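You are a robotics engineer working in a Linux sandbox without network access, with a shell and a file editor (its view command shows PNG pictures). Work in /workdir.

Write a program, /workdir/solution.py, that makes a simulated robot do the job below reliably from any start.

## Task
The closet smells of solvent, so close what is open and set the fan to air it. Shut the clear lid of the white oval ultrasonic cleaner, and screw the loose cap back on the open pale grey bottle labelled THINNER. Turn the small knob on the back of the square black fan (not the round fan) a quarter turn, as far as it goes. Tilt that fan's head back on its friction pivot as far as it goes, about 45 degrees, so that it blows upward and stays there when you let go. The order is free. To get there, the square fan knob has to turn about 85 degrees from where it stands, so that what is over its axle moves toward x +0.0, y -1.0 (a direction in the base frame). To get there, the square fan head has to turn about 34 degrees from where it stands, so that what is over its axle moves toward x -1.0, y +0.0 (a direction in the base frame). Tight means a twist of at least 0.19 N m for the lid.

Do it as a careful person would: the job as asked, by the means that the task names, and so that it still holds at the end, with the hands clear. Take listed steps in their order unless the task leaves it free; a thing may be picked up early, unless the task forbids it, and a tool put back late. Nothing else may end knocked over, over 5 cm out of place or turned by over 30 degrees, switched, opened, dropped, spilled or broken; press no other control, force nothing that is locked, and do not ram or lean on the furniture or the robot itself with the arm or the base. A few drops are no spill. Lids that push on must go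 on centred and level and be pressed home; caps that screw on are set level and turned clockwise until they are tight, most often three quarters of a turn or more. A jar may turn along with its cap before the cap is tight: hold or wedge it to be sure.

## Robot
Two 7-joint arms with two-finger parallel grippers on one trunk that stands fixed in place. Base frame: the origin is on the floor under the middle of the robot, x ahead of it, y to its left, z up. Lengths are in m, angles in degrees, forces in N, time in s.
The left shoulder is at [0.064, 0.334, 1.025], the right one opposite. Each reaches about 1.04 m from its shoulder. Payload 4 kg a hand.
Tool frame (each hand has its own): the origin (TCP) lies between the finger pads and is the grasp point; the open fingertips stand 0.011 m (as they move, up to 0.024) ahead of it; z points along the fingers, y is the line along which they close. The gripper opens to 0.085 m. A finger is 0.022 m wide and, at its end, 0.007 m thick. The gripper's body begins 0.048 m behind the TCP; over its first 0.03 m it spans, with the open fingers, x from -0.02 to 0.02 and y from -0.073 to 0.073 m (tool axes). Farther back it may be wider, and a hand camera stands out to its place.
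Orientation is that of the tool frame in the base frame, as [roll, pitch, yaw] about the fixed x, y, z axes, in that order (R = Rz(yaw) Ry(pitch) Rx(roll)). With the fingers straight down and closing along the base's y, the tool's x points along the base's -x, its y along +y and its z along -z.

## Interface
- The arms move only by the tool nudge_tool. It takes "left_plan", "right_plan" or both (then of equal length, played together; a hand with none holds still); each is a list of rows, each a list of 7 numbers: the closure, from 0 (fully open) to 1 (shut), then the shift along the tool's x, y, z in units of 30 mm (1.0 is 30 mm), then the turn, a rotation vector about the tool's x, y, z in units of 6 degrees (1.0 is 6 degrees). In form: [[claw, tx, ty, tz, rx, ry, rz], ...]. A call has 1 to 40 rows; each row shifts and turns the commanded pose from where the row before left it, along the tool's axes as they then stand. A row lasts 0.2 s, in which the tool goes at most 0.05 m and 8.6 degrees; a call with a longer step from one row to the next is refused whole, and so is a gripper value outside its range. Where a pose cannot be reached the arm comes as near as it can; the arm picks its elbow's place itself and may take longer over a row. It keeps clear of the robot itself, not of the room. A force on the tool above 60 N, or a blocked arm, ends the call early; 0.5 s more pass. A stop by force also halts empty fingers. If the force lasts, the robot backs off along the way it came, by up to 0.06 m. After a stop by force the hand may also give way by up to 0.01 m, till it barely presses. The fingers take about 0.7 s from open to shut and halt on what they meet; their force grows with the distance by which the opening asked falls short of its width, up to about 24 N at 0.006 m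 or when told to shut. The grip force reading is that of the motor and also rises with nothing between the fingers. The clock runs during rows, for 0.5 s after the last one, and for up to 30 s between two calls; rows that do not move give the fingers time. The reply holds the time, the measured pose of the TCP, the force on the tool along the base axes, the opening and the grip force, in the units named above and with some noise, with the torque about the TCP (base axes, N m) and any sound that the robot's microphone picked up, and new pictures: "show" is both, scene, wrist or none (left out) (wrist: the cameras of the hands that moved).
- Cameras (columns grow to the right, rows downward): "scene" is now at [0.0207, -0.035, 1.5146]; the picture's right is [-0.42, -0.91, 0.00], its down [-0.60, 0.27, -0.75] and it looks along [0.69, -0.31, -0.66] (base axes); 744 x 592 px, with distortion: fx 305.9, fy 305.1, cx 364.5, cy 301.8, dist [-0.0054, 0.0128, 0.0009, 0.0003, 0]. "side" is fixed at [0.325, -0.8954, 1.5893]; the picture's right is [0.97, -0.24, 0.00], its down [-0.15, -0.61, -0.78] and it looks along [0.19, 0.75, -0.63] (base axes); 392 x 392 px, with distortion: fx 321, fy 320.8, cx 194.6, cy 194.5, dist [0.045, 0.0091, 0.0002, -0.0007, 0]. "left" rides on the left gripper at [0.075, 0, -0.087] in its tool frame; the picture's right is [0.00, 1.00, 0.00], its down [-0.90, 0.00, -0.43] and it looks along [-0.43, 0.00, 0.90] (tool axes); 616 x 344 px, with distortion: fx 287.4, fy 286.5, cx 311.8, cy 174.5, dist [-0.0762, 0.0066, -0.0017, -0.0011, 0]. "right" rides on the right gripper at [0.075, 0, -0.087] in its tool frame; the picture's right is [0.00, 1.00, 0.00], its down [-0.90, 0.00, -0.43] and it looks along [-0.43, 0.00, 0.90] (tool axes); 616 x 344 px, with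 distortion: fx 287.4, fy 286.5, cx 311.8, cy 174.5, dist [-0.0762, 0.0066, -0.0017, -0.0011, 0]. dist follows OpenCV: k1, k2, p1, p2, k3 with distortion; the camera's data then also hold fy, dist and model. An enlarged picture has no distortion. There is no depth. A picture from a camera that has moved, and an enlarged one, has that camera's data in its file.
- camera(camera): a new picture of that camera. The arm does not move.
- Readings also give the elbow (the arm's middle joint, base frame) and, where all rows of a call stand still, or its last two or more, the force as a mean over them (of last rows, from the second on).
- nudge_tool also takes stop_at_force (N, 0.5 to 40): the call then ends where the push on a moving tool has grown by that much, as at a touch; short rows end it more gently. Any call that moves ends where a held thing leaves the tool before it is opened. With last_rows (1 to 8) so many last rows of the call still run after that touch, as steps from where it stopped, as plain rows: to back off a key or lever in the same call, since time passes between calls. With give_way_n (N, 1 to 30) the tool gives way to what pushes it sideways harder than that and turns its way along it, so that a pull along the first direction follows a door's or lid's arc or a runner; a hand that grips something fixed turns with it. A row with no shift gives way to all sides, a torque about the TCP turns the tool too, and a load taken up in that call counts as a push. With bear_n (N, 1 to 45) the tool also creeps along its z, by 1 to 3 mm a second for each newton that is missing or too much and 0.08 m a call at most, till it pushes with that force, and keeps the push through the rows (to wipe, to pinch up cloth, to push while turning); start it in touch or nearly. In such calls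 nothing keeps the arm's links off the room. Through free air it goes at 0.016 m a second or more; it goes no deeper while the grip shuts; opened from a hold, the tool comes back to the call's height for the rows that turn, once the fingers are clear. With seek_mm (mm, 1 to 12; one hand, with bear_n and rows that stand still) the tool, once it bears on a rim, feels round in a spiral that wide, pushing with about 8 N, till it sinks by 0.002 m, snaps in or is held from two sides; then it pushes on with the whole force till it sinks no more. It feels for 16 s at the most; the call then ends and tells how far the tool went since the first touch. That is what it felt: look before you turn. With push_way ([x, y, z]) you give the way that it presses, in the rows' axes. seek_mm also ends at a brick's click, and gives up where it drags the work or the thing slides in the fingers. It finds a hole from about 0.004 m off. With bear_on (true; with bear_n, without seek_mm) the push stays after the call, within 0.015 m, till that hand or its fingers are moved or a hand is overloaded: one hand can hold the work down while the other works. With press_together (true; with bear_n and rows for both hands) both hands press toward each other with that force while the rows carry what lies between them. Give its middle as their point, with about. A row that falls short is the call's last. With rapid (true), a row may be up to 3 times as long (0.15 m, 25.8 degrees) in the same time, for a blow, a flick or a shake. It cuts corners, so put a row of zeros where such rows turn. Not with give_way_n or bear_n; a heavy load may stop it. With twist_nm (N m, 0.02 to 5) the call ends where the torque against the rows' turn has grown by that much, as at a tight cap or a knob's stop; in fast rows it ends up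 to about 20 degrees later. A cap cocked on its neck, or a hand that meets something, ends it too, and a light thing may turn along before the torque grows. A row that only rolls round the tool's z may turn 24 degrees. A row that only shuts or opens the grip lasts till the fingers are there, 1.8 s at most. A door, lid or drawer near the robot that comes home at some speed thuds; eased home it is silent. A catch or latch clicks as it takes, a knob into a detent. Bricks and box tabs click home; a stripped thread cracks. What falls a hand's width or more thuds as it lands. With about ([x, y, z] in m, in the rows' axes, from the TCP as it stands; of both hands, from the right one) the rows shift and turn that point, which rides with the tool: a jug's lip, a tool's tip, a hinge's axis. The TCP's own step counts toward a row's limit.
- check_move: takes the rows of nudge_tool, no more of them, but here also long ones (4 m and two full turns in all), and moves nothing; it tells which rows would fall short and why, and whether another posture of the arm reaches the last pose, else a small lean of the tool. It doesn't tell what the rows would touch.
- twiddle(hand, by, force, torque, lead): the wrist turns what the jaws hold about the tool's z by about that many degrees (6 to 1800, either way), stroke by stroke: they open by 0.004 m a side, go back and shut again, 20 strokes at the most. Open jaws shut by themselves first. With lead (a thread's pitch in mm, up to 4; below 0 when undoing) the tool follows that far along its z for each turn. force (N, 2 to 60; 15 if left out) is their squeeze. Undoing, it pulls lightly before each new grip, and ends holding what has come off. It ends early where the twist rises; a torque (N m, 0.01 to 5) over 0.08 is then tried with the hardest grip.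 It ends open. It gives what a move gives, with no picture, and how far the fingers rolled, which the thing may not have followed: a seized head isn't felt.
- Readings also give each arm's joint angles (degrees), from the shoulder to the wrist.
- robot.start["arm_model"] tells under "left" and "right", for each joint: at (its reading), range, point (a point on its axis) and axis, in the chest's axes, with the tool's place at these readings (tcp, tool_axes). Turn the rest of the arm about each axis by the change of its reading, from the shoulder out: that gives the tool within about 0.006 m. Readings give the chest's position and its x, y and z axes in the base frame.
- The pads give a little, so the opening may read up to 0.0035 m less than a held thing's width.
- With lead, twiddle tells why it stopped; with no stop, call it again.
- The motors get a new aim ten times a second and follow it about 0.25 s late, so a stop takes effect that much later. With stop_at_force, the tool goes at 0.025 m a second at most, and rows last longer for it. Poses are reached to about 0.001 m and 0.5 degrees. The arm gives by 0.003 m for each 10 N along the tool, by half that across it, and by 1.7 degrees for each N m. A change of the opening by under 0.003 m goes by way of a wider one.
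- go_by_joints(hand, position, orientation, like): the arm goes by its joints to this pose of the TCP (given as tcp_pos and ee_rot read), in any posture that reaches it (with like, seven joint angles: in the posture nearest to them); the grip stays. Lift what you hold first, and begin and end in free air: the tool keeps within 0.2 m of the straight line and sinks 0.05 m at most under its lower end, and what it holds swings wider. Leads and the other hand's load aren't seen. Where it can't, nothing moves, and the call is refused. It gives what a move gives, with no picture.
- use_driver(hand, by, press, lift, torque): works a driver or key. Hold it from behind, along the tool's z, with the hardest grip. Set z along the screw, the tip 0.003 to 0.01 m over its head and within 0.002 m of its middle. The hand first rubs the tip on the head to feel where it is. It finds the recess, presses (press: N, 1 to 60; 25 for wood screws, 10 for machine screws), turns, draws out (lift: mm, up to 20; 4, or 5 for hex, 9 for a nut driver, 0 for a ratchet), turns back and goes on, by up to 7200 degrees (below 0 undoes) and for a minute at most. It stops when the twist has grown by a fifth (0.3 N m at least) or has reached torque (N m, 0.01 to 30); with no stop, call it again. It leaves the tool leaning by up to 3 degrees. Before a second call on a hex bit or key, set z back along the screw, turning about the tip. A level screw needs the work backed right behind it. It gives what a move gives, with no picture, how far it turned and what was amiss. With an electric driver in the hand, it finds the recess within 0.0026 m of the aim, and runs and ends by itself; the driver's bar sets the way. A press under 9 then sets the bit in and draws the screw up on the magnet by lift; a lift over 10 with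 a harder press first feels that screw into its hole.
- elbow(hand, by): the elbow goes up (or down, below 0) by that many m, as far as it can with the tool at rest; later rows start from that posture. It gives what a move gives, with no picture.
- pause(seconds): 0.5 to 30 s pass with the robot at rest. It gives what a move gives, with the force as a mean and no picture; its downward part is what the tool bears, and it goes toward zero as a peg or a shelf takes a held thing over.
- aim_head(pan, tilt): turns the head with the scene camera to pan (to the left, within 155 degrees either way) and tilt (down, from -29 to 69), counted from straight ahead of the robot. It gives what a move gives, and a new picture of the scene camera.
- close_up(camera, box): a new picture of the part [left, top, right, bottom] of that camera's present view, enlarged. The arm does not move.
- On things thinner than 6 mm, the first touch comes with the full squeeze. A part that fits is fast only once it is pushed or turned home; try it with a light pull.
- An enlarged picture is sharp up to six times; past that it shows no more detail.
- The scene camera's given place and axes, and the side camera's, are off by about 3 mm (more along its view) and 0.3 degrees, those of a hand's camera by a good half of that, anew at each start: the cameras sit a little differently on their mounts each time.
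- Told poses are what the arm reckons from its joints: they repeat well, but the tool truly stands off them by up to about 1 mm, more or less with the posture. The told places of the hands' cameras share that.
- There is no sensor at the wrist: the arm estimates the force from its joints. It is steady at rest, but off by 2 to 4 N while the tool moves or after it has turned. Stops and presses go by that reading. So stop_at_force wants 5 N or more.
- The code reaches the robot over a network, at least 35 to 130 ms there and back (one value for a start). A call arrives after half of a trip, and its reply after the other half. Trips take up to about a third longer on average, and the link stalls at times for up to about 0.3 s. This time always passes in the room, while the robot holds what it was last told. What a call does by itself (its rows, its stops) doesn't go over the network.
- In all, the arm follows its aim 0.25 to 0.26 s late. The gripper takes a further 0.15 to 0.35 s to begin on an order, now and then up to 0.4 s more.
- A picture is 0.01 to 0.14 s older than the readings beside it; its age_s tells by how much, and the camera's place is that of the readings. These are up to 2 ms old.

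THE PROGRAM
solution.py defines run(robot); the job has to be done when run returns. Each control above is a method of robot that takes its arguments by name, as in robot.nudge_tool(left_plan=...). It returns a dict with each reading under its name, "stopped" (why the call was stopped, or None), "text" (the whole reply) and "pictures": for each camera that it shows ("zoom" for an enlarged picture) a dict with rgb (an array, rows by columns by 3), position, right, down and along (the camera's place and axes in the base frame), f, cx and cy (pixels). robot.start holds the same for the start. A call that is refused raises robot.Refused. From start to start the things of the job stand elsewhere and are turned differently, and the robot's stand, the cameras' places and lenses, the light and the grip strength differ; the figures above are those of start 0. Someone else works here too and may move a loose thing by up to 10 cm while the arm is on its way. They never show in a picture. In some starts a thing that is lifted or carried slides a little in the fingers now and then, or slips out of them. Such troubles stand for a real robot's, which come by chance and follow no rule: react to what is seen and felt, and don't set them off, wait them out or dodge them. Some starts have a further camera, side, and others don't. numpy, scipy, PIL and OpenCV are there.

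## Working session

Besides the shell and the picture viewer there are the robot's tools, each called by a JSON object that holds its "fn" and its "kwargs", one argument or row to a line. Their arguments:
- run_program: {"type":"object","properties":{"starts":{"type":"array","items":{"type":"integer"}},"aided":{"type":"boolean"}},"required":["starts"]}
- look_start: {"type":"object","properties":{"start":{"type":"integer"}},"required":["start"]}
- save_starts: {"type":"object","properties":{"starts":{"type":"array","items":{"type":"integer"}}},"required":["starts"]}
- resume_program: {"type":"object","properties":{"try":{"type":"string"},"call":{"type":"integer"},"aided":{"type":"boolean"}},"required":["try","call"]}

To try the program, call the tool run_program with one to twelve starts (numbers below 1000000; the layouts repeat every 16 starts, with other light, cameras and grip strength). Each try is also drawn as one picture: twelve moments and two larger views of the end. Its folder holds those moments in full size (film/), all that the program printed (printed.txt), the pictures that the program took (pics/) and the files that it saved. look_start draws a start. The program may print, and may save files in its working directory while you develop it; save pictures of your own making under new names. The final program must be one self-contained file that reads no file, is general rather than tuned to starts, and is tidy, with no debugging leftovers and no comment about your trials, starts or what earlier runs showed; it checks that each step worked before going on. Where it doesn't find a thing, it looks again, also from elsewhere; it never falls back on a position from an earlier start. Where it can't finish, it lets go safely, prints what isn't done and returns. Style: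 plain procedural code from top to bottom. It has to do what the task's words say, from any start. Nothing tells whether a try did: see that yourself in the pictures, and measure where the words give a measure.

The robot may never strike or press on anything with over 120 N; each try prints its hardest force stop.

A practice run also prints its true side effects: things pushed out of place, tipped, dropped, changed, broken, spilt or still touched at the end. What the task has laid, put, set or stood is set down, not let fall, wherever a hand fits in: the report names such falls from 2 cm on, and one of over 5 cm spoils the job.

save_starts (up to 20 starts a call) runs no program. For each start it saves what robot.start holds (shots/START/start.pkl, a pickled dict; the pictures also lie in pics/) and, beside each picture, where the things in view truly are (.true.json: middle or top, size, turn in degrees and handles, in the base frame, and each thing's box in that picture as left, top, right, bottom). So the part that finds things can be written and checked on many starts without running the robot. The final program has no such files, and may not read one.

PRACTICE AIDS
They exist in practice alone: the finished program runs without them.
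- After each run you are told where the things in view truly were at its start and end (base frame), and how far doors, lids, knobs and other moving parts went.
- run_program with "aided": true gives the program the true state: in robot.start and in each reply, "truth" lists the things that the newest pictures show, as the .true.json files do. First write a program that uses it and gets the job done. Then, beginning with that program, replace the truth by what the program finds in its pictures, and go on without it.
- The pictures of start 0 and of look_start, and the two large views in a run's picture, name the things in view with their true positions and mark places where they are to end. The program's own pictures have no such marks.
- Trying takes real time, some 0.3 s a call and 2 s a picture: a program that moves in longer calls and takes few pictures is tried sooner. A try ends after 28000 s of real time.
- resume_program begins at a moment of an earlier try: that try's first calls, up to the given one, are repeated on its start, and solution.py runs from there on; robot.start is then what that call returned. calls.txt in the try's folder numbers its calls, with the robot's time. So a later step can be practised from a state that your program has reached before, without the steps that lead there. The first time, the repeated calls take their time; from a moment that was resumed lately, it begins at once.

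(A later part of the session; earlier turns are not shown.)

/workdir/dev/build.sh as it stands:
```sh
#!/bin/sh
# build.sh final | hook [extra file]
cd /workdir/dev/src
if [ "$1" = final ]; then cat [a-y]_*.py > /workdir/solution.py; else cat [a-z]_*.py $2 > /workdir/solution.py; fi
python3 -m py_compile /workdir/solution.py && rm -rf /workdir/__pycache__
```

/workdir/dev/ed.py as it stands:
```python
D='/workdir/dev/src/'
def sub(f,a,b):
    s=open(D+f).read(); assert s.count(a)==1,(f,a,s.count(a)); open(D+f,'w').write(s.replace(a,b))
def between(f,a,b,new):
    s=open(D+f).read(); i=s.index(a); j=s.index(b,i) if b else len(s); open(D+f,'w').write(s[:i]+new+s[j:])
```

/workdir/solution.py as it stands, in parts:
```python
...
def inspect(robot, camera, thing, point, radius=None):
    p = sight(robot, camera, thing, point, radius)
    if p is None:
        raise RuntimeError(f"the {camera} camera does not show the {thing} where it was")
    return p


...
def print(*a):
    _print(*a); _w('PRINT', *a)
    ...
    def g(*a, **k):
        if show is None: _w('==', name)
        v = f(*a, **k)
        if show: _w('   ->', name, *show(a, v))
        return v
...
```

{"fn": "run_program", "kwargs": {
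  "starts": [1003,2019,30004,4006,50009,6007,700012,8013]
}}

```text
start 1003: the program crashed; ended at 0 s after 0 calls; force stops 0; side effects: none; picture: runs/014_start1003/film.png
truly, at the start (base frame, m): ultrasonic cleaner lid middle [0.818, -0.287, 0.99], turned to 94.0 degrees (shut 0.0, open 100.0); thinner bottle middle [0.48, 0.013, 0.894], turned -16.0 degrees; square fan knob middle [0.437, -0.529, 0.936], turned to 0.0 degrees (shut 0.0, open 90.0); square fan head middle [0.472, -0.57, 0.895], turned to 8.0 degrees (shut -30.0, open 45.0); tapered printer hood middle [0.656, 0.032, 1.104], turned -91.0 degrees; support raft middle [0.64, -0.01, 1.294], turned -90.0 degrees; support raft middle [0.62, 0.075, 1.279], turned -90.0 degrees; parts tray middle [0.65, 0.044, 1.277], turned -91.0 degrees; tapered printer clean button middle [0.551, 0.003, 0.849], slid to -0.0 (shut 0.0, open 0.002); tapered printer print button middle [0.552, 0.038, 0.849], slid to -0.0 (shut 0.0, open 0.002); wash jar lid middle [0.622, -0.153, 0.887], turned -90.0 degrees; drill bit card middle [0.755, -0.14, 1.304], turned -90.0 degrees; tapered printer middle [0.656, 0.032, 1.015], turned -91.0 degrees; tapered printer power button middle [0.553, 0.073, 0.849], slid to -0.0 (shut 0.0, open 0.002); lid middle [0.4, 0.06, 0.811], turned -90.0 degrees; dust blower middle [0.484, -0.409, 0.832], turned -152.0 degrees
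truly, at the end (base frame, m): ultrasonic cleaner lid middle [0.818, -0.287, 0.99], turned to 94.0 degrees (shut 0.0, open 100.0); thinner bottle middle [0.48, 0.013, 0.894], turned -16.0 degrees; square fan knob middle [0.437, -0.529, 0.936], turned to 0.0 degrees (shut 0.0, open 90.0); square fan head middle [0.472, -0.57, 0.895], turned to 8.0 degrees (shut -30.0, open 45.0); tapered printer hood middle [0.656, 0.032, 1.104], turned -91.0 degrees; support raft middle [0.64, -0.01, 1.294], turned -90.0 degrees; support raft middle [0.62, 0.075, 1.279], turned -90.0 degrees; parts tray middle [0.65, 0.044, 1.277], turned -91.0 degrees; tapered printer clean button middle [0.551, 0.003, 0.849], slid to -0.0 (shut 0.0, open 0.002); tapered printer print button middle [0.552, 0.038, 0.849], slid to -0.0 (shut 0.0, open 0.002); wash jar lid middle [0.622, -0.153, 0.887], turned -90.0 degrees; drill bit card middle [0.755, -0.14, 1.304], turned -90.0 degrees; tapered printer middle [0.656, 0.032, 1.015], turned -91.0 degrees; tapered printer power button middle [0.553, 0.073, 0.849], slid to -0.0 (shut 0.0, open 0.002); lid middle [0.4, 0.06, 0.811], turned -90.0 degrees; dust blower middle [0.484, -0.409, 0.832], turned -152.0 degrees
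truly, parts that move: ultrasonic cleaner lid turns from 0 (shut) to 100 (open) degrees: 94 at the start, 94 to 94 on the way, 94 at the end; square fan knob turns from 0 (shut) to 90 (open) degrees: 0 at the start, 0 to 0 on the way, 0 at the end; square fan head turns from -30 (shut) to 45 (open) degrees: 8 at the start, 8 to 8 on the way, 8 at the end; tapered printer clean button slides from 0 (shut) to 2 (open) mm: -0 at the start, -0 to -0 on the way, -0 at the end; tapered printer print button slides from 0 (shut) to 2 (open) mm: -0 at the start, -0 to -0 on the way, -0 at the end; tapered printer power button slides from 0 (shut) to 2 (open) mm: -0 at the start, -0 to -0 on the way, -0 at the end
Traceback (most recent call last):
  File "solution.py", line 861, in run
    _run(robot)
    ~~~~^^^^^^^
  File "solution.py", line 796, in run
    ("setting the cap on the bottle", put_cap_on),
                                      ^^^^^^^^^^
NameError: name 'put_cap_on' is not defined

start 2019: the program crashed; ended at 0 s after 0 calls; force stops 0; side effects: none; picture: runs/014_start2019/film.png
truly, at the start (base frame, m): ultrasonic cleaner lid middle [0.918, -0.237, 0.99], turned to 94.0 degrees (shut 0.0, open 100.0); thinner bottle middle [0.567, 0.044, 0.894], turned 134.0 degrees; square fan knob middle [0.537, -0.479, 0.936], turned to 0.0 degrees (shut 0.0, open 90.0); square fan head middle [0.572, -0.52, 0.895], turned to 8.0 degrees (shut -30.0, open 45.0); support raft middle [0.72, 0.125, 1.279], turned -90.0 degrees; support raft middle [0.74, 0.04, 1.294], turned -90.0 degrees; parts tray middle [0.75, 0.094, 1.277], turned -91.0 degrees; tapered printer hood middle [0.756, 0.082, 1.104], turned -91.0 degrees; parts lifter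 middle [0.504, -0.326, 0.808], turned -166.0 degrees; dust blower middle [0.585, -0.359, 0.832], turned -152.0 degrees; yellow tweezers leg middle [0.548, -0.265, 0.808], turned to -0.0 degrees (shut 0.0, open 2.0); lid middle [0.5, 0.11, 0.811], turned -90.0 degrees; tweezers middle [0.544, -0.274, 0.808], turned -146.0 degrees; tweezers middle [0.539, -0.235, 0.808], turned -158.0 degrees; black tweezers leg middle [0.546, -0.226, 0.808], turned to -0.0 degrees (shut 0.0, open 2.0)
truly, at the end (base frame, m): ultrasonic cleaner lid middle [0.918, -0.237, 0.99], turned to 94.0 degrees (shut 0.0, open 100.0); thinner bottle middle [0.567, 0.044, 0.894], turned 134.0 degrees; square fan knob middle [0.537, -0.479, 0.936], turned to 0.0 degrees (shut 0.0, open 90.0); square fan head middle [0.572, -0.52, 0.895], turned to 8.0 degrees (shut -30.0, open 45.0); support raft middle [0.72, 0.125, 1.279], turned -90.0 degrees; support raft middle [0.74, 0.04, 1.294], turned -90.0 degrees; parts tray middle [0.75, 0.094, 1.277], turned -91.0 degrees; tapered printer hood middle [0.756, 0.082, 1.104], turned -91.0 degrees; parts lifter middle [0.504, -0.326, 0.808], turned -166.0 degrees; dust blower middle [0.585, -0.359, 0.832], turned -152.0 degrees; yellow tweezers leg middle [0.548, -0.265, 0.808], turned to -0.0 degrees (shut 0.0, open 2.0); lid middle [0.5, 0.11, 0.811], turned -90.0 degrees; tweezers middle [0.544, -0.274, 0.808], turned -146.0 degrees; tweezers middle [0.539, -0.235, 0.808], turned -158.0 degrees; black tweezers leg middle [0.546, -0.226, 0.808], turned to -0.0 degrees (shut 0.0, open 2.0)
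truly, parts that move: ultrasonic cleaner lid turns from 0 (shut) to 100 (open) degrees: 94 at the start, 94 to 94 on the way, 94 at the end; square fan knob turns from 0 (shut) to 90 (open) degrees: 0 at the start, 0 to 0 on the way, 0 at the end; square fan head turns from -30 (shut) to 45 (open) degrees: 8 at the start, 8 to 8 on the way, 8 at the end; yellow tweezers leg turns from 0 (shut) to 2 (open) degrees: -0 at the start, -0 to -0 on the way, -0 at the end; black tweezers leg turns from 0 (shut) to 2 (open) degrees: -0 at the start, -0 to -0 on the way, -0 at the end
Traceback (most recent call last):
  File "solution.py", line 861, in run
    _run(robot)
    ~~~~^^^^^^^
  File "solution.py", line 796, in run
    ("setting the cap on the bottle", put_cap_on),
                                      ^^^^^^^^^^
NameError: name 'put_cap_on' is not defined

start 30004: the program crashed; ended at 0 s after 0 calls; force stops 0; side effects: none; picture: runs/014_start30004/film.png
truly, at the start (base frame, m): ultrasonic cleaner lid middle [0.868, -0.287, 0.99], turned to 94.0 degrees (shut 0.0, open 100.0); thinner bottle middle [0.542, 0.028, 0.894], turned -59.0 degrees; square fan knob middle [0.487, -0.529, 0.936], turned to 0.0 degrees (shut 0.0, open 90.0); square fan head middle [0.522, -0.57, 0.895], turned to 8.0 degrees (shut -30.0, open 45.0); tapered printer hood middle [0.706, 0.032, 1.104], turned -91.0 degrees; support raft middle [0.67, 0.075, 1.279], turned -90.0 degrees; support raft middle [0.69, -0.01, 1.294], turned -90.0 degrees; parts tray middle [0.7, 0.044, 1.277], turned -91.0 degrees; tapered printer clean button middle [0.601, 0.003, 0.849], slid to -0.0 (shut 0.0, open 0.002); tapered printer print button middle [0.602,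 0.038, 0.849], slid to -0.0 (shut 0.0, open 0.002); tapered printer power button middle [0.603, 0.073, 0.849], slid to -0.0 (shut 0.0, open 0.002); lid middle [0.45, 0.06, 0.811], turned -90.0 degrees; wash jar lid middle [0.672, -0.153, 0.887], turned -90.0 degrees; tapered printer middle [0.706, 0.032, 1.015], turned -91.0 degrees; nozzle case middle [0.5, 0.108, 0.808], turned -102.0 degrees; drill bit card middle [0.805, -0.14, 1.304], turned -90.0 degrees
truly, at the end (base frame, m): ultrasonic cleaner lid middle [0.868, -0.287, 0.99], turned to 94.0 degrees (shut 0.0, open 100.0); thinner bottle middle [0.542, 0.028, 0.894], turned -59.0 degrees; square fan knob middle [0.487, -0.529, 0.936], turned to 0.0 degrees (shut 0.0, open 90.0); square fan head middle [0.522, -0.57, 0.895], turned to 8.0 degrees (shut -30.0, open 45.0); tapered printer hood middle [0.706, 0.032, 1.104], turned -91.0 degrees; support raft middle [0.67, 0.075, 1.279], turned -90.0 degrees; support raft middle [0.69, -0.01, 1.294], turned -90.0 degrees; parts tray middle [0.7, 0.044, 1.277], turned -91.0 degrees; tapered printer clean button middle [0.601, 0.003, 0.849], slid to -0.0 (shut 0.0, open 0.002); tapered printer print button middle [0.602, 0.038, 0.849], slid to -0.0 (shut 0.0, open 0.002); tapered printer power button middle [0.603, 0.073, 0.849], slid to -0.0 (shut 0.0, open 0.002); lid middle [0.45, 0.06, 0.811], turned -90.0 degrees; wash jar lid middle [0.672, -0.153, 0.887], turned -90.0 degrees; tapered printer middle [0.706, 0.032, 1.015], turned -91.0 degrees; nozzle case middle [0.5, 0.108, 0.808], turned -102.0 degrees; drill bit card middle [0.805, -0.14, 1.304], turned -90.0 degrees
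truly, parts that move: ultrasonic cleaner lid turns from 0 (shut) to 100 (open) degrees: 94 at the start, 94 to 94 on the way, 94 at the end; square fan knob turns from 0 (shut) to 90 (open) degrees: 0 at the start, 0 to 0 on the way, 0 at the end; square fan head turns from -30 (shut) to 45 (open) degrees: 8 at the start, 8 to 8 on the way, 8 at the end; tapered printer clean button slides from 0 (shut) to 2 (open) mm: -0 at the start, -0 to -0 on the way, -0 at the end; tapered printer print button slides from 0 (shut) to 2 (open) mm: -0 at the start, -0 to -0 on the way, -0 at the end; tapered printer power button slides from 0 (shut) to 2 (open) mm: -0 at the start, -0 to -0 on the way, -0 at the end
Traceback (most recent call last):
  File "solution.py", line 861, in run
    _run(robot)
    ~~~~^^^^^^^
  File "solution.py", line 796, in run
    ("setting the cap on the bottle", put_cap_on),
                                      ^^^^^^^^^^
NameError: name 'put_cap_on' is not defined

start 4006: the program crashed; ended at 0 s after 0 calls; force stops 0; side effects: none; picture: runs/014_start4006/film.png
truly, at the start (base frame, m): ultrasonic cleaner lid middle [0.868, -0.237, 0.99], turned to 94.0 degrees (shut 0.0, open 100.0); thinner bottle middle [0.526, 0.041, 0.894], turned 10.0 degrees; square fan knob middle [0.487, -0.479, 0.936], turned to 0.0 degrees (shut 0.0, open 90.0); square fan head middle [0.522, -0.52, 0.895], turned to 8.0 degrees (shut -30.0, open 45.0); support raft middle [0.69, 0.04, 1.294], turned -90.0 degrees; tapered printer hood middle [0.706, 0.082, 1.104], turned -91.0 degrees; support raft middle [0.67, 0.125, 1.279], turned -90.0 degrees; parts tray middle [0.7, 0.094, 1.277], turned -91.0 degrees; wash jar lid middle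 [0.672, -0.103, 0.887], turned -90.0 degrees; tapered printer clean button middle [0.601, 0.053, 0.849], slid to -0.0 (shut 0.0, open 0.002); tapered printer print button middle [0.602, 0.088, 0.849], slid to -0.0 (shut 0.0, open 0.002); plastic scraper middle [0.48, -0.159, 0.808], turned -148.0 degrees; drill bit card middle [0.805, -0.09, 1.304], turned -90.0 degrees; lid middle [0.45, 0.11, 0.811], turned -90.0 degrees; tapered printer power button middle [0.603, 0.123, 0.849], slid to -0.0 (shut 0.0, open 0.002); tapered printer middle [0.706, 0.082, 1.015], turned -91.0 degrees
truly, at the end (base frame, m): ultrasonic cleaner lid middle [0.868, -0.237, 0.99], turned to 94.0 degrees (shut 0.0, open 100.0); thinner bottle middle [0.526, 0.041, 0.894], turned 10.0 degrees; square fan knob middle [0.487, -0.479, 0.936], turned to 0.0 degrees (shut 0.0, open 90.0); square fan head middle [0.522, -0.52, 0.895], turned to 8.0 degrees (shut -30.0, open 45.0); support raft middle [0.69, 0.04, 1.294], turned -90.0 degrees; tapered printer hood middle [0.706, 0.082, 1.104], turned -91.0 degrees; support raft middle [0.67, 0.125, 1.279], turned -90.0 degrees; parts tray middle [0.7, 0.094, 1.277], turned -91.0 degrees; wash jar lid middle [0.672, -0.103, 0.887], turned -90.0 degrees; tapered printer clean button middle [0.601, 0.053, 0.849], slid to -0.0 (shut 0.0, open 0.002); tapered printer print button middle [0.602, 0.088, 0.849], slid to -0.0 (shut 0.0, open 0.002); plastic scraper middle [0.48, -0.159, 0.808], turned -148.0 degrees; drill bit card middle [0.805, -0.09, 1.304], turned -90.0 degrees; lid middle [0.45, 0.11, 0.811], turned -90.0 degrees; tapered printer power button middle [0.603, 0.123, 0.849], slid to -0.0 (shut 0.0, open 0.002); tapered printer middle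 [0.706, 0.082, 1.015], turned -91.0 degrees
truly, parts that move: ultrasonic cleaner lid turns from 0 (shut) to 100 (open) degrees: 94 at the start, 94 to 94 on the way, 94 at the end; square fan knob turns from 0 (shut) to 90 (open) degrees: 0 at the start, 0 to 0 on the way, 0 at the end; square fan head turns from -30 (shut) to 45 (open) degrees: 8 at the start, 8 to 8 on the way, 8 at the end; tapered printer clean button slides from 0 (shut) to 2 (open) mm: -0 at the start, -0 to -0 on the way, -0 at the end; tapered printer print button slides from 0 (shut) to 2 (open) mm: -0 at the start, -0 to -0 on the way, -0 at the end; tapered printer power button slides from 0 (shut) to 2 (open) mm: -0 at the start, -0 to -0 on the way, -0 at the end
Traceback (most recent call last):
  File "solution.py", line 861, in run
    _run(robot)
    ~~~~^^^^^^^
  File "solution.py", line 796, in run
    ("setting the cap on the bottle", put_cap_on),
                                      ^^^^^^^^^^
NameError: name 'put_cap_on' is not defined

start 50009: the program crashed; ended at 0 s after 0 calls; force stops 0; side effects: none; picture: runs/014_start50009/film.png
truly, at the start (base frame, m): ultrasonic cleaner lid middle [0.869, -0.237, 0.99], turned to 94.0 degrees (shut 0.0, open 100.0); thinner bottle middle [0.534, 0.04, 0.894], turned -108.0 degrees; square fan knob middle [0.487, -0.479, 0.936], turned to 0.0 degrees (shut 0.0, open 90.0); square fan head middle [0.522, -0.52, 0.895], turned to 8.0 degrees (shut -30.0, open 45.0); support raft middle [0.69, 0.04, 1.294], turned -90.0 degrees; tapered printer hood middle [0.706, 0.082, 1.104], turned -91.0 degrees; support raft middle [0.67, 0.125, 1.279], turned -90.0 degrees; parts tray middle [0.7, 0.094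, 1.277], turned -91.0 degrees; dust blower middle [0.535, -0.358, 0.832], turned -152.0 degrees; tapered printer clean button middle [0.601, 0.053, 0.849], slid to -0.0 (shut 0.0, open 0.002); wash jar lid middle [0.672, -0.103, 0.887], turned -90.0 degrees; nozzle gauge middle [0.658, -0.362, 0.894], turned -62.0 degrees; tapered printer print button middle [0.602, 0.088, 0.849], slid to -0.0 (shut 0.0, open 0.002); parts lifter middle [0.454, -0.326, 0.808], turned -166.0 degrees; square fan middle [0.52, -0.52, 0.853], turned 90.0 degrees; lid middle [0.45, 0.11, 0.811], turned -90.0 degrees
truly, at the end (base frame, m): ultrasonic cleaner lid middle [0.869, -0.237, 0.99], turned to 94.0 degrees (shut 0.0, open 100.0); thinner bottle middle [0.534, 0.04, 0.894], turned -108.0 degrees; square fan knob middle [0.487, -0.479, 0.936], turned to 0.0 degrees (shut 0.0, open 90.0); square fan head middle [0.522, -0.52, 0.895], turned to 8.0 degrees (shut -30.0, open 45.0); support raft middle [0.69, 0.04, 1.294], turned -90.0 degrees; tapered printer hood middle [0.706, 0.082, 1.104], turned -91.0 degrees; support raft middle [0.67, 0.125, 1.279], turned -90.0 degrees; parts tray middle [0.7, 0.094, 1.277], turned -91.0 degrees; dust blower middle [0.535, -0.358, 0.832], turned -152.0 degrees; tapered printer clean button middle [0.601, 0.053, 0.849], slid to -0.0 (shut 0.0, open 0.002); wash jar lid middle [0.672, -0.103, 0.887], turned -90.0 degrees; nozzle gauge middle [0.658, -0.362, 0.894], turned -62.0 degrees; tapered printer print button middle [0.602, 0.088, 0.849], slid to -0.0 (shut 0.0, open 0.002); parts lifter middle [0.454, -0.326, 0.808], turned -166.0 degrees; square fan middle [0.52, -0.52, 0.853], turned 90.0 degrees; lid middle [0.45, 0.11, 0.811],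 turned -90.0 degrees
truly, parts that move: ultrasonic cleaner lid turns from 0 (shut) to 100 (open) degrees: 94 at the start, 94 to 94 on the way, 94 at the end; square fan knob turns from 0 (shut) to 90 (open) degrees: 0 at the start, 0 to 0 on the way, 0 at the end; square fan head turns from -30 (shut) to 45 (open) degrees: 8 at the start, 8 to 8 on the way, 8 at the end; tapered printer clean button slides from 0 (shut) to 2 (open) mm: -0 at the start, -0 to -0 on the way, -0 at the end; tapered printer print button slides from 0 (shut) to 2 (open) mm: -0 at the start, -0 to -0 on the way, -0 at the end
Traceback (most recent call last):
  File "solution.py", line 861, in run
    _run(robot)
    ~~~~^^^^^^^
  File "solution.py", line 796, in run
    ("setting the cap on the bottle", put_cap_on),
                                      ^^^^^^^^^^
NameError: name 'put_cap_on' is not defined

start 6007: the program crashed; ended at 0 s after 0 calls; force stops 0; side effects: none; picture: runs/014_start6007/film.png
truly, at the start (base frame, m): ultrasonic cleaner lid middle [0.918, -0.287, 0.99], turned to 94.0 degrees (shut 0.0, open 100.0); thinner bottle middle [0.563, 0.007, 0.894], turned -78.0 degrees; square fan knob middle [0.537, -0.529, 0.936], turned to 0.0 degrees (shut 0.0, open 90.0); square fan head middle [0.572, -0.57, 0.895], turned to 8.0 degrees (shut -30.0, open 45.0); support raft middle [0.72, 0.075, 1.279], turned -90.0 degrees; tapered printer hood middle [0.756, 0.032, 1.104], turned -91.0 degrees; support raft middle [0.74, -0.01, 1.294], turned -90.0 degrees; parts tray middle [0.75, 0.044, 1.277], turned -91.0 degrees; lid middle [0.5, 0.06, 0.811], turned -90.0 degrees; tapered printer clean button middle [0.651, 0.003, 0.849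], slid to -0.0 (shut 0.0, open 0.002); tapered printer print button middle [0.652, 0.038, 0.849], slid to -0.0 (shut 0.0, open 0.002); tapered printer power button middle [0.653, 0.073, 0.849], slid to -0.0 (shut 0.0, open 0.002); nozzle case middle [0.55, 0.108, 0.808], turned -102.0 degrees; parts lifter middle [0.504, -0.376, 0.808], turned -166.0 degrees; dust blower middle [0.584, -0.409, 0.832], turned -152.0 degrees; square fan middle [0.57, -0.57, 0.853], turned 90.0 degrees
truly, at the end (base frame, m): ultrasonic cleaner lid middle [0.918, -0.287, 0.99], turned to 94.0 degrees (shut 0.0, open 100.0); thinner bottle middle [0.563, 0.007, 0.894], turned -78.0 degrees; square fan knob middle [0.537, -0.529, 0.936], turned to 0.0 degrees (shut 0.0, open 90.0); square fan head middle [0.572, -0.57, 0.895], turned to 8.0 degrees (shut -30.0, open 45.0); support raft middle [0.72, 0.075, 1.279], turned -90.0 degrees; tapered printer hood middle [0.756, 0.032, 1.104], turned -91.0 degrees; support raft middle [0.74, -0.01, 1.294], turned -90.0 degrees; parts tray middle [0.75, 0.044, 1.277], turned -91.0 degrees; lid middle [0.5, 0.06, 0.811], turned -90.0 degrees; tapered printer clean button middle [0.651, 0.003, 0.849], slid to -0.0 (shut 0.0, open 0.002); tapered printer print button middle [0.652, 0.038, 0.849], slid to -0.0 (shut 0.0, open 0.002); tapered printer power button middle [0.653, 0.073, 0.849], slid to -0.0 (shut 0.0, open 0.002); nozzle case middle [0.55, 0.108, 0.808], turned -102.0 degrees; parts lifter middle [0.504, -0.376, 0.808], turned -166.0 degrees; dust blower middle [0.584, -0.409, 0.832], turned -152.0 degrees; square fan middle [0.57, -0.57, 0.853], turned 90.0 degrees
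truly, parts that move: ultrasonic cleaner lid turns from 0 (shut) to 100 (open) degrees: 94 at the start, 94 to 94 on the way, 94 at the end; square fan knob turns from 0 (shut) to 90 (open) degrees: 0 at the start, 0 to 0 on the way, 0 at the end; square fan head turns from -30 (shut) to 45 (open) degrees: 8 at the start, 8 to 8 on the way, 8 at the end; tapered printer clean button slides from 0 (shut) to 2 (open) mm: -0 at the start, -0 to -0 on the way, -0 at the end; tapered printer print button slides from 0 (shut) to 2 (open) mm: -0 at the start, -0 to -0 on the way, -0 at the end; tapered printer power button slides from 0 (shut) to 2 (open) mm: -0 at the start, -0 to -0 on the way, -0 at the end
Traceback (most recent call last):
  File "solution.py", line 861, in run
    _run(robot)
    ~~~~^^^^^^^
  File "solution.py", line 796, in run
    ("setting the cap on the bottle", put_cap_on),
                                      ^^^^^^^^^^
NameError: name 'put_cap_on' is not defined

start 700012: the program crashed; ended at 0 s after 0 calls; force stops 0; side effects: none; picture: runs/014_start700012/film.png
truly, at the start (base frame, m): ultrasonic cleaner lid middle [0.868, -0.237, 0.99], turned to 94.0 degrees (shut 0.0, open 100.0); thinner bottle middle [0.529, 0.064, 0.894], turned 57.0 degrees; square fan knob middle [0.487, -0.479, 0.936], turned to 0.0 degrees (shut 0.0, open 90.0); square fan head middle [0.522, -0.52, 0.895], turned to 8.0 degrees (shut -30.0, open 45.0); tapered printer hood middle [0.706, 0.082, 1.104], turned -91.0 degrees; support raft middle [0.67, 0.125, 1.279], turned -90.0 degrees; support raft middle [0.69, 0.04, 1.294], turned -90.0 degrees; parts tray middle [0.7, 0.094, 1.277], turned -91.0 degrees; tapered printer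 clean button middle [0.601, 0.053, 0.849], slid to -0.0 (shut 0.0, open 0.002); tapered printer print button middle [0.602, 0.088, 0.849], slid to -0.0 (shut 0.0, open 0.002); lid middle [0.45, 0.11, 0.811], turned -90.0 degrees; tapered printer power button middle [0.603, 0.123, 0.849], slid to -0.0 (shut 0.0, open 0.002); wash jar lid middle [0.672, -0.103, 0.887], turned -90.0 degrees; tapered printer middle [0.706, 0.082, 1.015], turned -91.0 degrees; nozzle case middle [0.5, 0.158, 0.808], turned -102.0 degrees; drill bit card middle [0.805, -0.09, 1.304], turned -90.0 degrees
truly, at the end (base frame, m): ultrasonic cleaner lid middle [0.868, -0.237, 0.99], turned to 94.0 degrees (shut 0.0, open 100.0); thinner bottle middle [0.529, 0.064, 0.894], turned 57.0 degrees; square fan knob middle [0.487, -0.479, 0.936], turned to 0.0 degrees (shut 0.0, open 90.0); square fan head middle [0.522, -0.52, 0.895], turned to 8.0 degrees (shut -30.0, open 45.0); tapered printer hood middle [0.706, 0.082, 1.104], turned -91.0 degrees; support raft middle [0.67, 0.125, 1.279], turned -90.0 degrees; support raft middle [0.69, 0.04, 1.294], turned -90.0 degrees; parts tray middle [0.7, 0.094, 1.277], turned -91.0 degrees; tapered printer clean button middle [0.601, 0.053, 0.849], slid to -0.0 (shut 0.0, open 0.002); tapered printer print button middle [0.602, 0.088, 0.849], slid to -0.0 (shut 0.0, open 0.002); lid middle [0.45, 0.11, 0.811], turned -90.0 degrees; tapered printer power button middle [0.603, 0.123, 0.849], slid to -0.0 (shut 0.0, open 0.002); wash jar lid middle [0.672, -0.103, 0.887], turned -90.0 degrees; tapered printer middle [0.706, 0.082, 1.015], turned -91.0 degrees; nozzle case middle [0.5, 0.158, 0.808], turned -102.0 degrees; drill bit card middle [0.805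, -0.09, 1.304], turned -90.0 degrees
truly, parts that move: ultrasonic cleaner lid turns from 0 (shut) to 100 (open) degrees: 94 at the start, 94 to 94 on the way, 94 at the end; square fan knob turns from 0 (shut) to 90 (open) degrees: 0 at the start, 0 to 0 on the way, 0 at the end; square fan head turns from -30 (shut) to 45 (open) degrees: 8 at the start, 8 to 8 on the way, 8 at the end; tapered printer clean button slides from 0 (shut) to 2 (open) mm: -0 at the start, -0 to -0 on the way, -0 at the end; tapered printer print button slides from 0 (shut) to 2 (open) mm: -0 at the start, -0 to -0 on the way, -0 at the end; tapered printer power button slides from 0 (shut) to 2 (open) mm: -0 at the start, -0 to -0 on the way, -0 at the end
Traceback (most recent call last):
  File "solution.py", line 861, in run
    _run(robot)
    ~~~~^^^^^^^
  File "solution.py", line 796, in run
    ("setting the cap on the bottle", put_cap_on),
                                      ^^^^^^^^^^
NameError: name 'put_cap_on' is not defined

start 8013: the program crashed; ended at 0 s after 0 calls; force stops 0; side effects: none; picture: runs/014_start8013/film.png
truly, at the start (base frame, m): ultrasonic cleaner lid middle [0.868, -0.237, 0.99], turned to 94.0 degrees (shut 0.0, open 100.0); thinner bottle middle [0.537, 0.045, 0.894], turned 112.0 degrees; square fan knob middle [0.487, -0.479, 0.936], turned to 0.0 degrees (shut 0.0, open 90.0); square fan head middle [0.522, -0.52, 0.895], turned to 8.0 degrees (shut -30.0, open 45.0); support raft middle [0.715, 0.452, 1.259], turned -86.0 degrees; support raft middle [0.7, 0.565, 1.248], turned -86.0 degrees; drying tray middle [0.725, 0.526, 1.235], turned -90.0 degrees; wrapped screen middle [0.595, 0.515, 0.883],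 turned -89.0 degrees; wrapped steel tray middle [0.586, 0.52, 0.866], turned -90.0 degrees; steel tray middle [0.575, 0.515, 0.85], turned -89.0 degrees; wrapped deep tray middle [0.548, 0.504, 0.827], turned -85.0 degrees; printed collar middle [0.467, 0.32, 0.809], turned 110.0 degrees; printed turret middle [0.454, 0.293, 0.816], turned -90.0 degrees; wrapped shallow tray middle [0.518, 0.5, 0.807], turned -88.0 degrees; printed collar middle [0.496, 0.307, 0.814], turned 10.0 degrees; square printer hood middle [0.772, 0.524, 1.087], turned -90.0 degrees
truly, at the end (base frame, m): ultrasonic cleaner lid middle [0.868, -0.237, 0.99], turned to 94.0 degrees (shut 0.0, open 100.0); thinner bottle middle [0.537, 0.045, 0.894], turned 112.0 degrees; square fan knob middle [0.487, -0.479, 0.936], turned to 0.0 degrees (shut 0.0, open 90.0); square fan head middle [0.522, -0.52, 0.895], turned to 8.0 degrees (shut -30.0, open 45.0); support raft middle [0.715, 0.452, 1.259], turned -86.0 degrees; support raft middle [0.7, 0.565, 1.248], turned -86.0 degrees; drying tray middle [0.725, 0.526, 1.235], turned -90.0 degrees; wrapped screen middle [0.595, 0.515, 0.883], turned -89.0 degrees; wrapped steel tray middle [0.586, 0.52, 0.866], turned -90.0 degrees; steel tray middle [0.575, 0.515, 0.85], turned -89.0 degrees; wrapped deep tray middle [0.548, 0.504, 0.827], turned -85.0 degrees; printed collar middle [0.467, 0.32, 0.809], turned 110.0 degrees; printed turret middle [0.454, 0.293, 0.816], turned -90.0 degrees; wrapped shallow tray middle [0.518, 0.5, 0.807], turned -88.0 degrees; printed collar middle [0.496, 0.307, 0.814], turned 10.0 degrees; square printer hood middle [0.772, 0.524, 1.087], turned -90.0 degrees
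truly, parts that move: ultrasonic cleaner lid turns from 0 (shut) to 100 (open) degrees: 94 at the start, 94 to 94 on the way, 94 at the end; square fan knob turns from 0 (shut) to 90 (open) degrees: 0 at the start, 0 to 0 on the way, 0 at the end; square fan head turns from -30 (shut) to 45 (open) degrees: 8 at the start, 8 to 8 on the way, 8 at the end
Traceback (most recent call last):
  File "solution.py", line 861, in run
    _run(robot)
    ~~~~^^^^^^^
  File "solution.py", line 796, in run
    ("setting the cap on the bottle", put_cap_on),
                                      ^^^^^^^^^^
NameError: name 'put_cap_on' is not defined
```

```bash
cd /workdir/dev; cat > lint.py <<'E'
import ast,builtins,dis,inspect,sys
src=open('/workdir/solution.py').read().split('# ======== dev hook')[0];g={};code=compile(src,'s','exec');exec(code,g);bad=0;used=set()
def walk(c):
    global bad
    for i in dis.get_instructions(c):
        if i.opname in('LOAD_GLOBAL','LOAD_NAME'):
            used.add(i.argval)
            if i.argval not in g and not hasattr(builtins,i.argval): print('UNDEFINED',i.argval,'in',c.co_name);bad=1
    for k in c.co_consts:
        if hasattr(k,'co_code'): walk(k)
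walk(code)
for n in ast.walk(ast.parse(src)):
    if isinstance(n,ast.Call) and isinstance(n.func,ast.Name) and inspect.isfunction(g.get(n.func.id)) and not any(isinstance(a,ast.Starred) for a in n.args):
        try: inspect.signature(g[n.func.id]).bind(*n.args,**{k.arg:0 for k in n.keywords if k.arg})
        except TypeError as e: print('CALL',n.lineno,n.func.id,e);bad=1
print('unused:',[k for k in g if k not in used and k[0]!='_' and k!='run'],'long lines:',[i+1 for i,l in enumerate(src.split('\n')) if len(l)>100],'lines',src.count('\n'))
sys.exit(bad)
E
echo 'python3 /workdir/dev/lint.py && python3 -c "exec(open(\"/workdir/solution.py\").read())" && echo BUILD OK' >> build.sh
python3 - <<'E'
from ed import *
sub('d_cap.py','''("setting the cap on the bottle", put_cap_on),
                      ("screwing the cap tight", tighten_cap)):''','''("screwing the cap on the bottle", cap_bottle)):''')
E
./build.sh hook
```

```text
unused: [] long lines: [241, 349, 404, 410, 442, 451, 563, 671, 672, 705, 761] lines 808
BUILD OK
```

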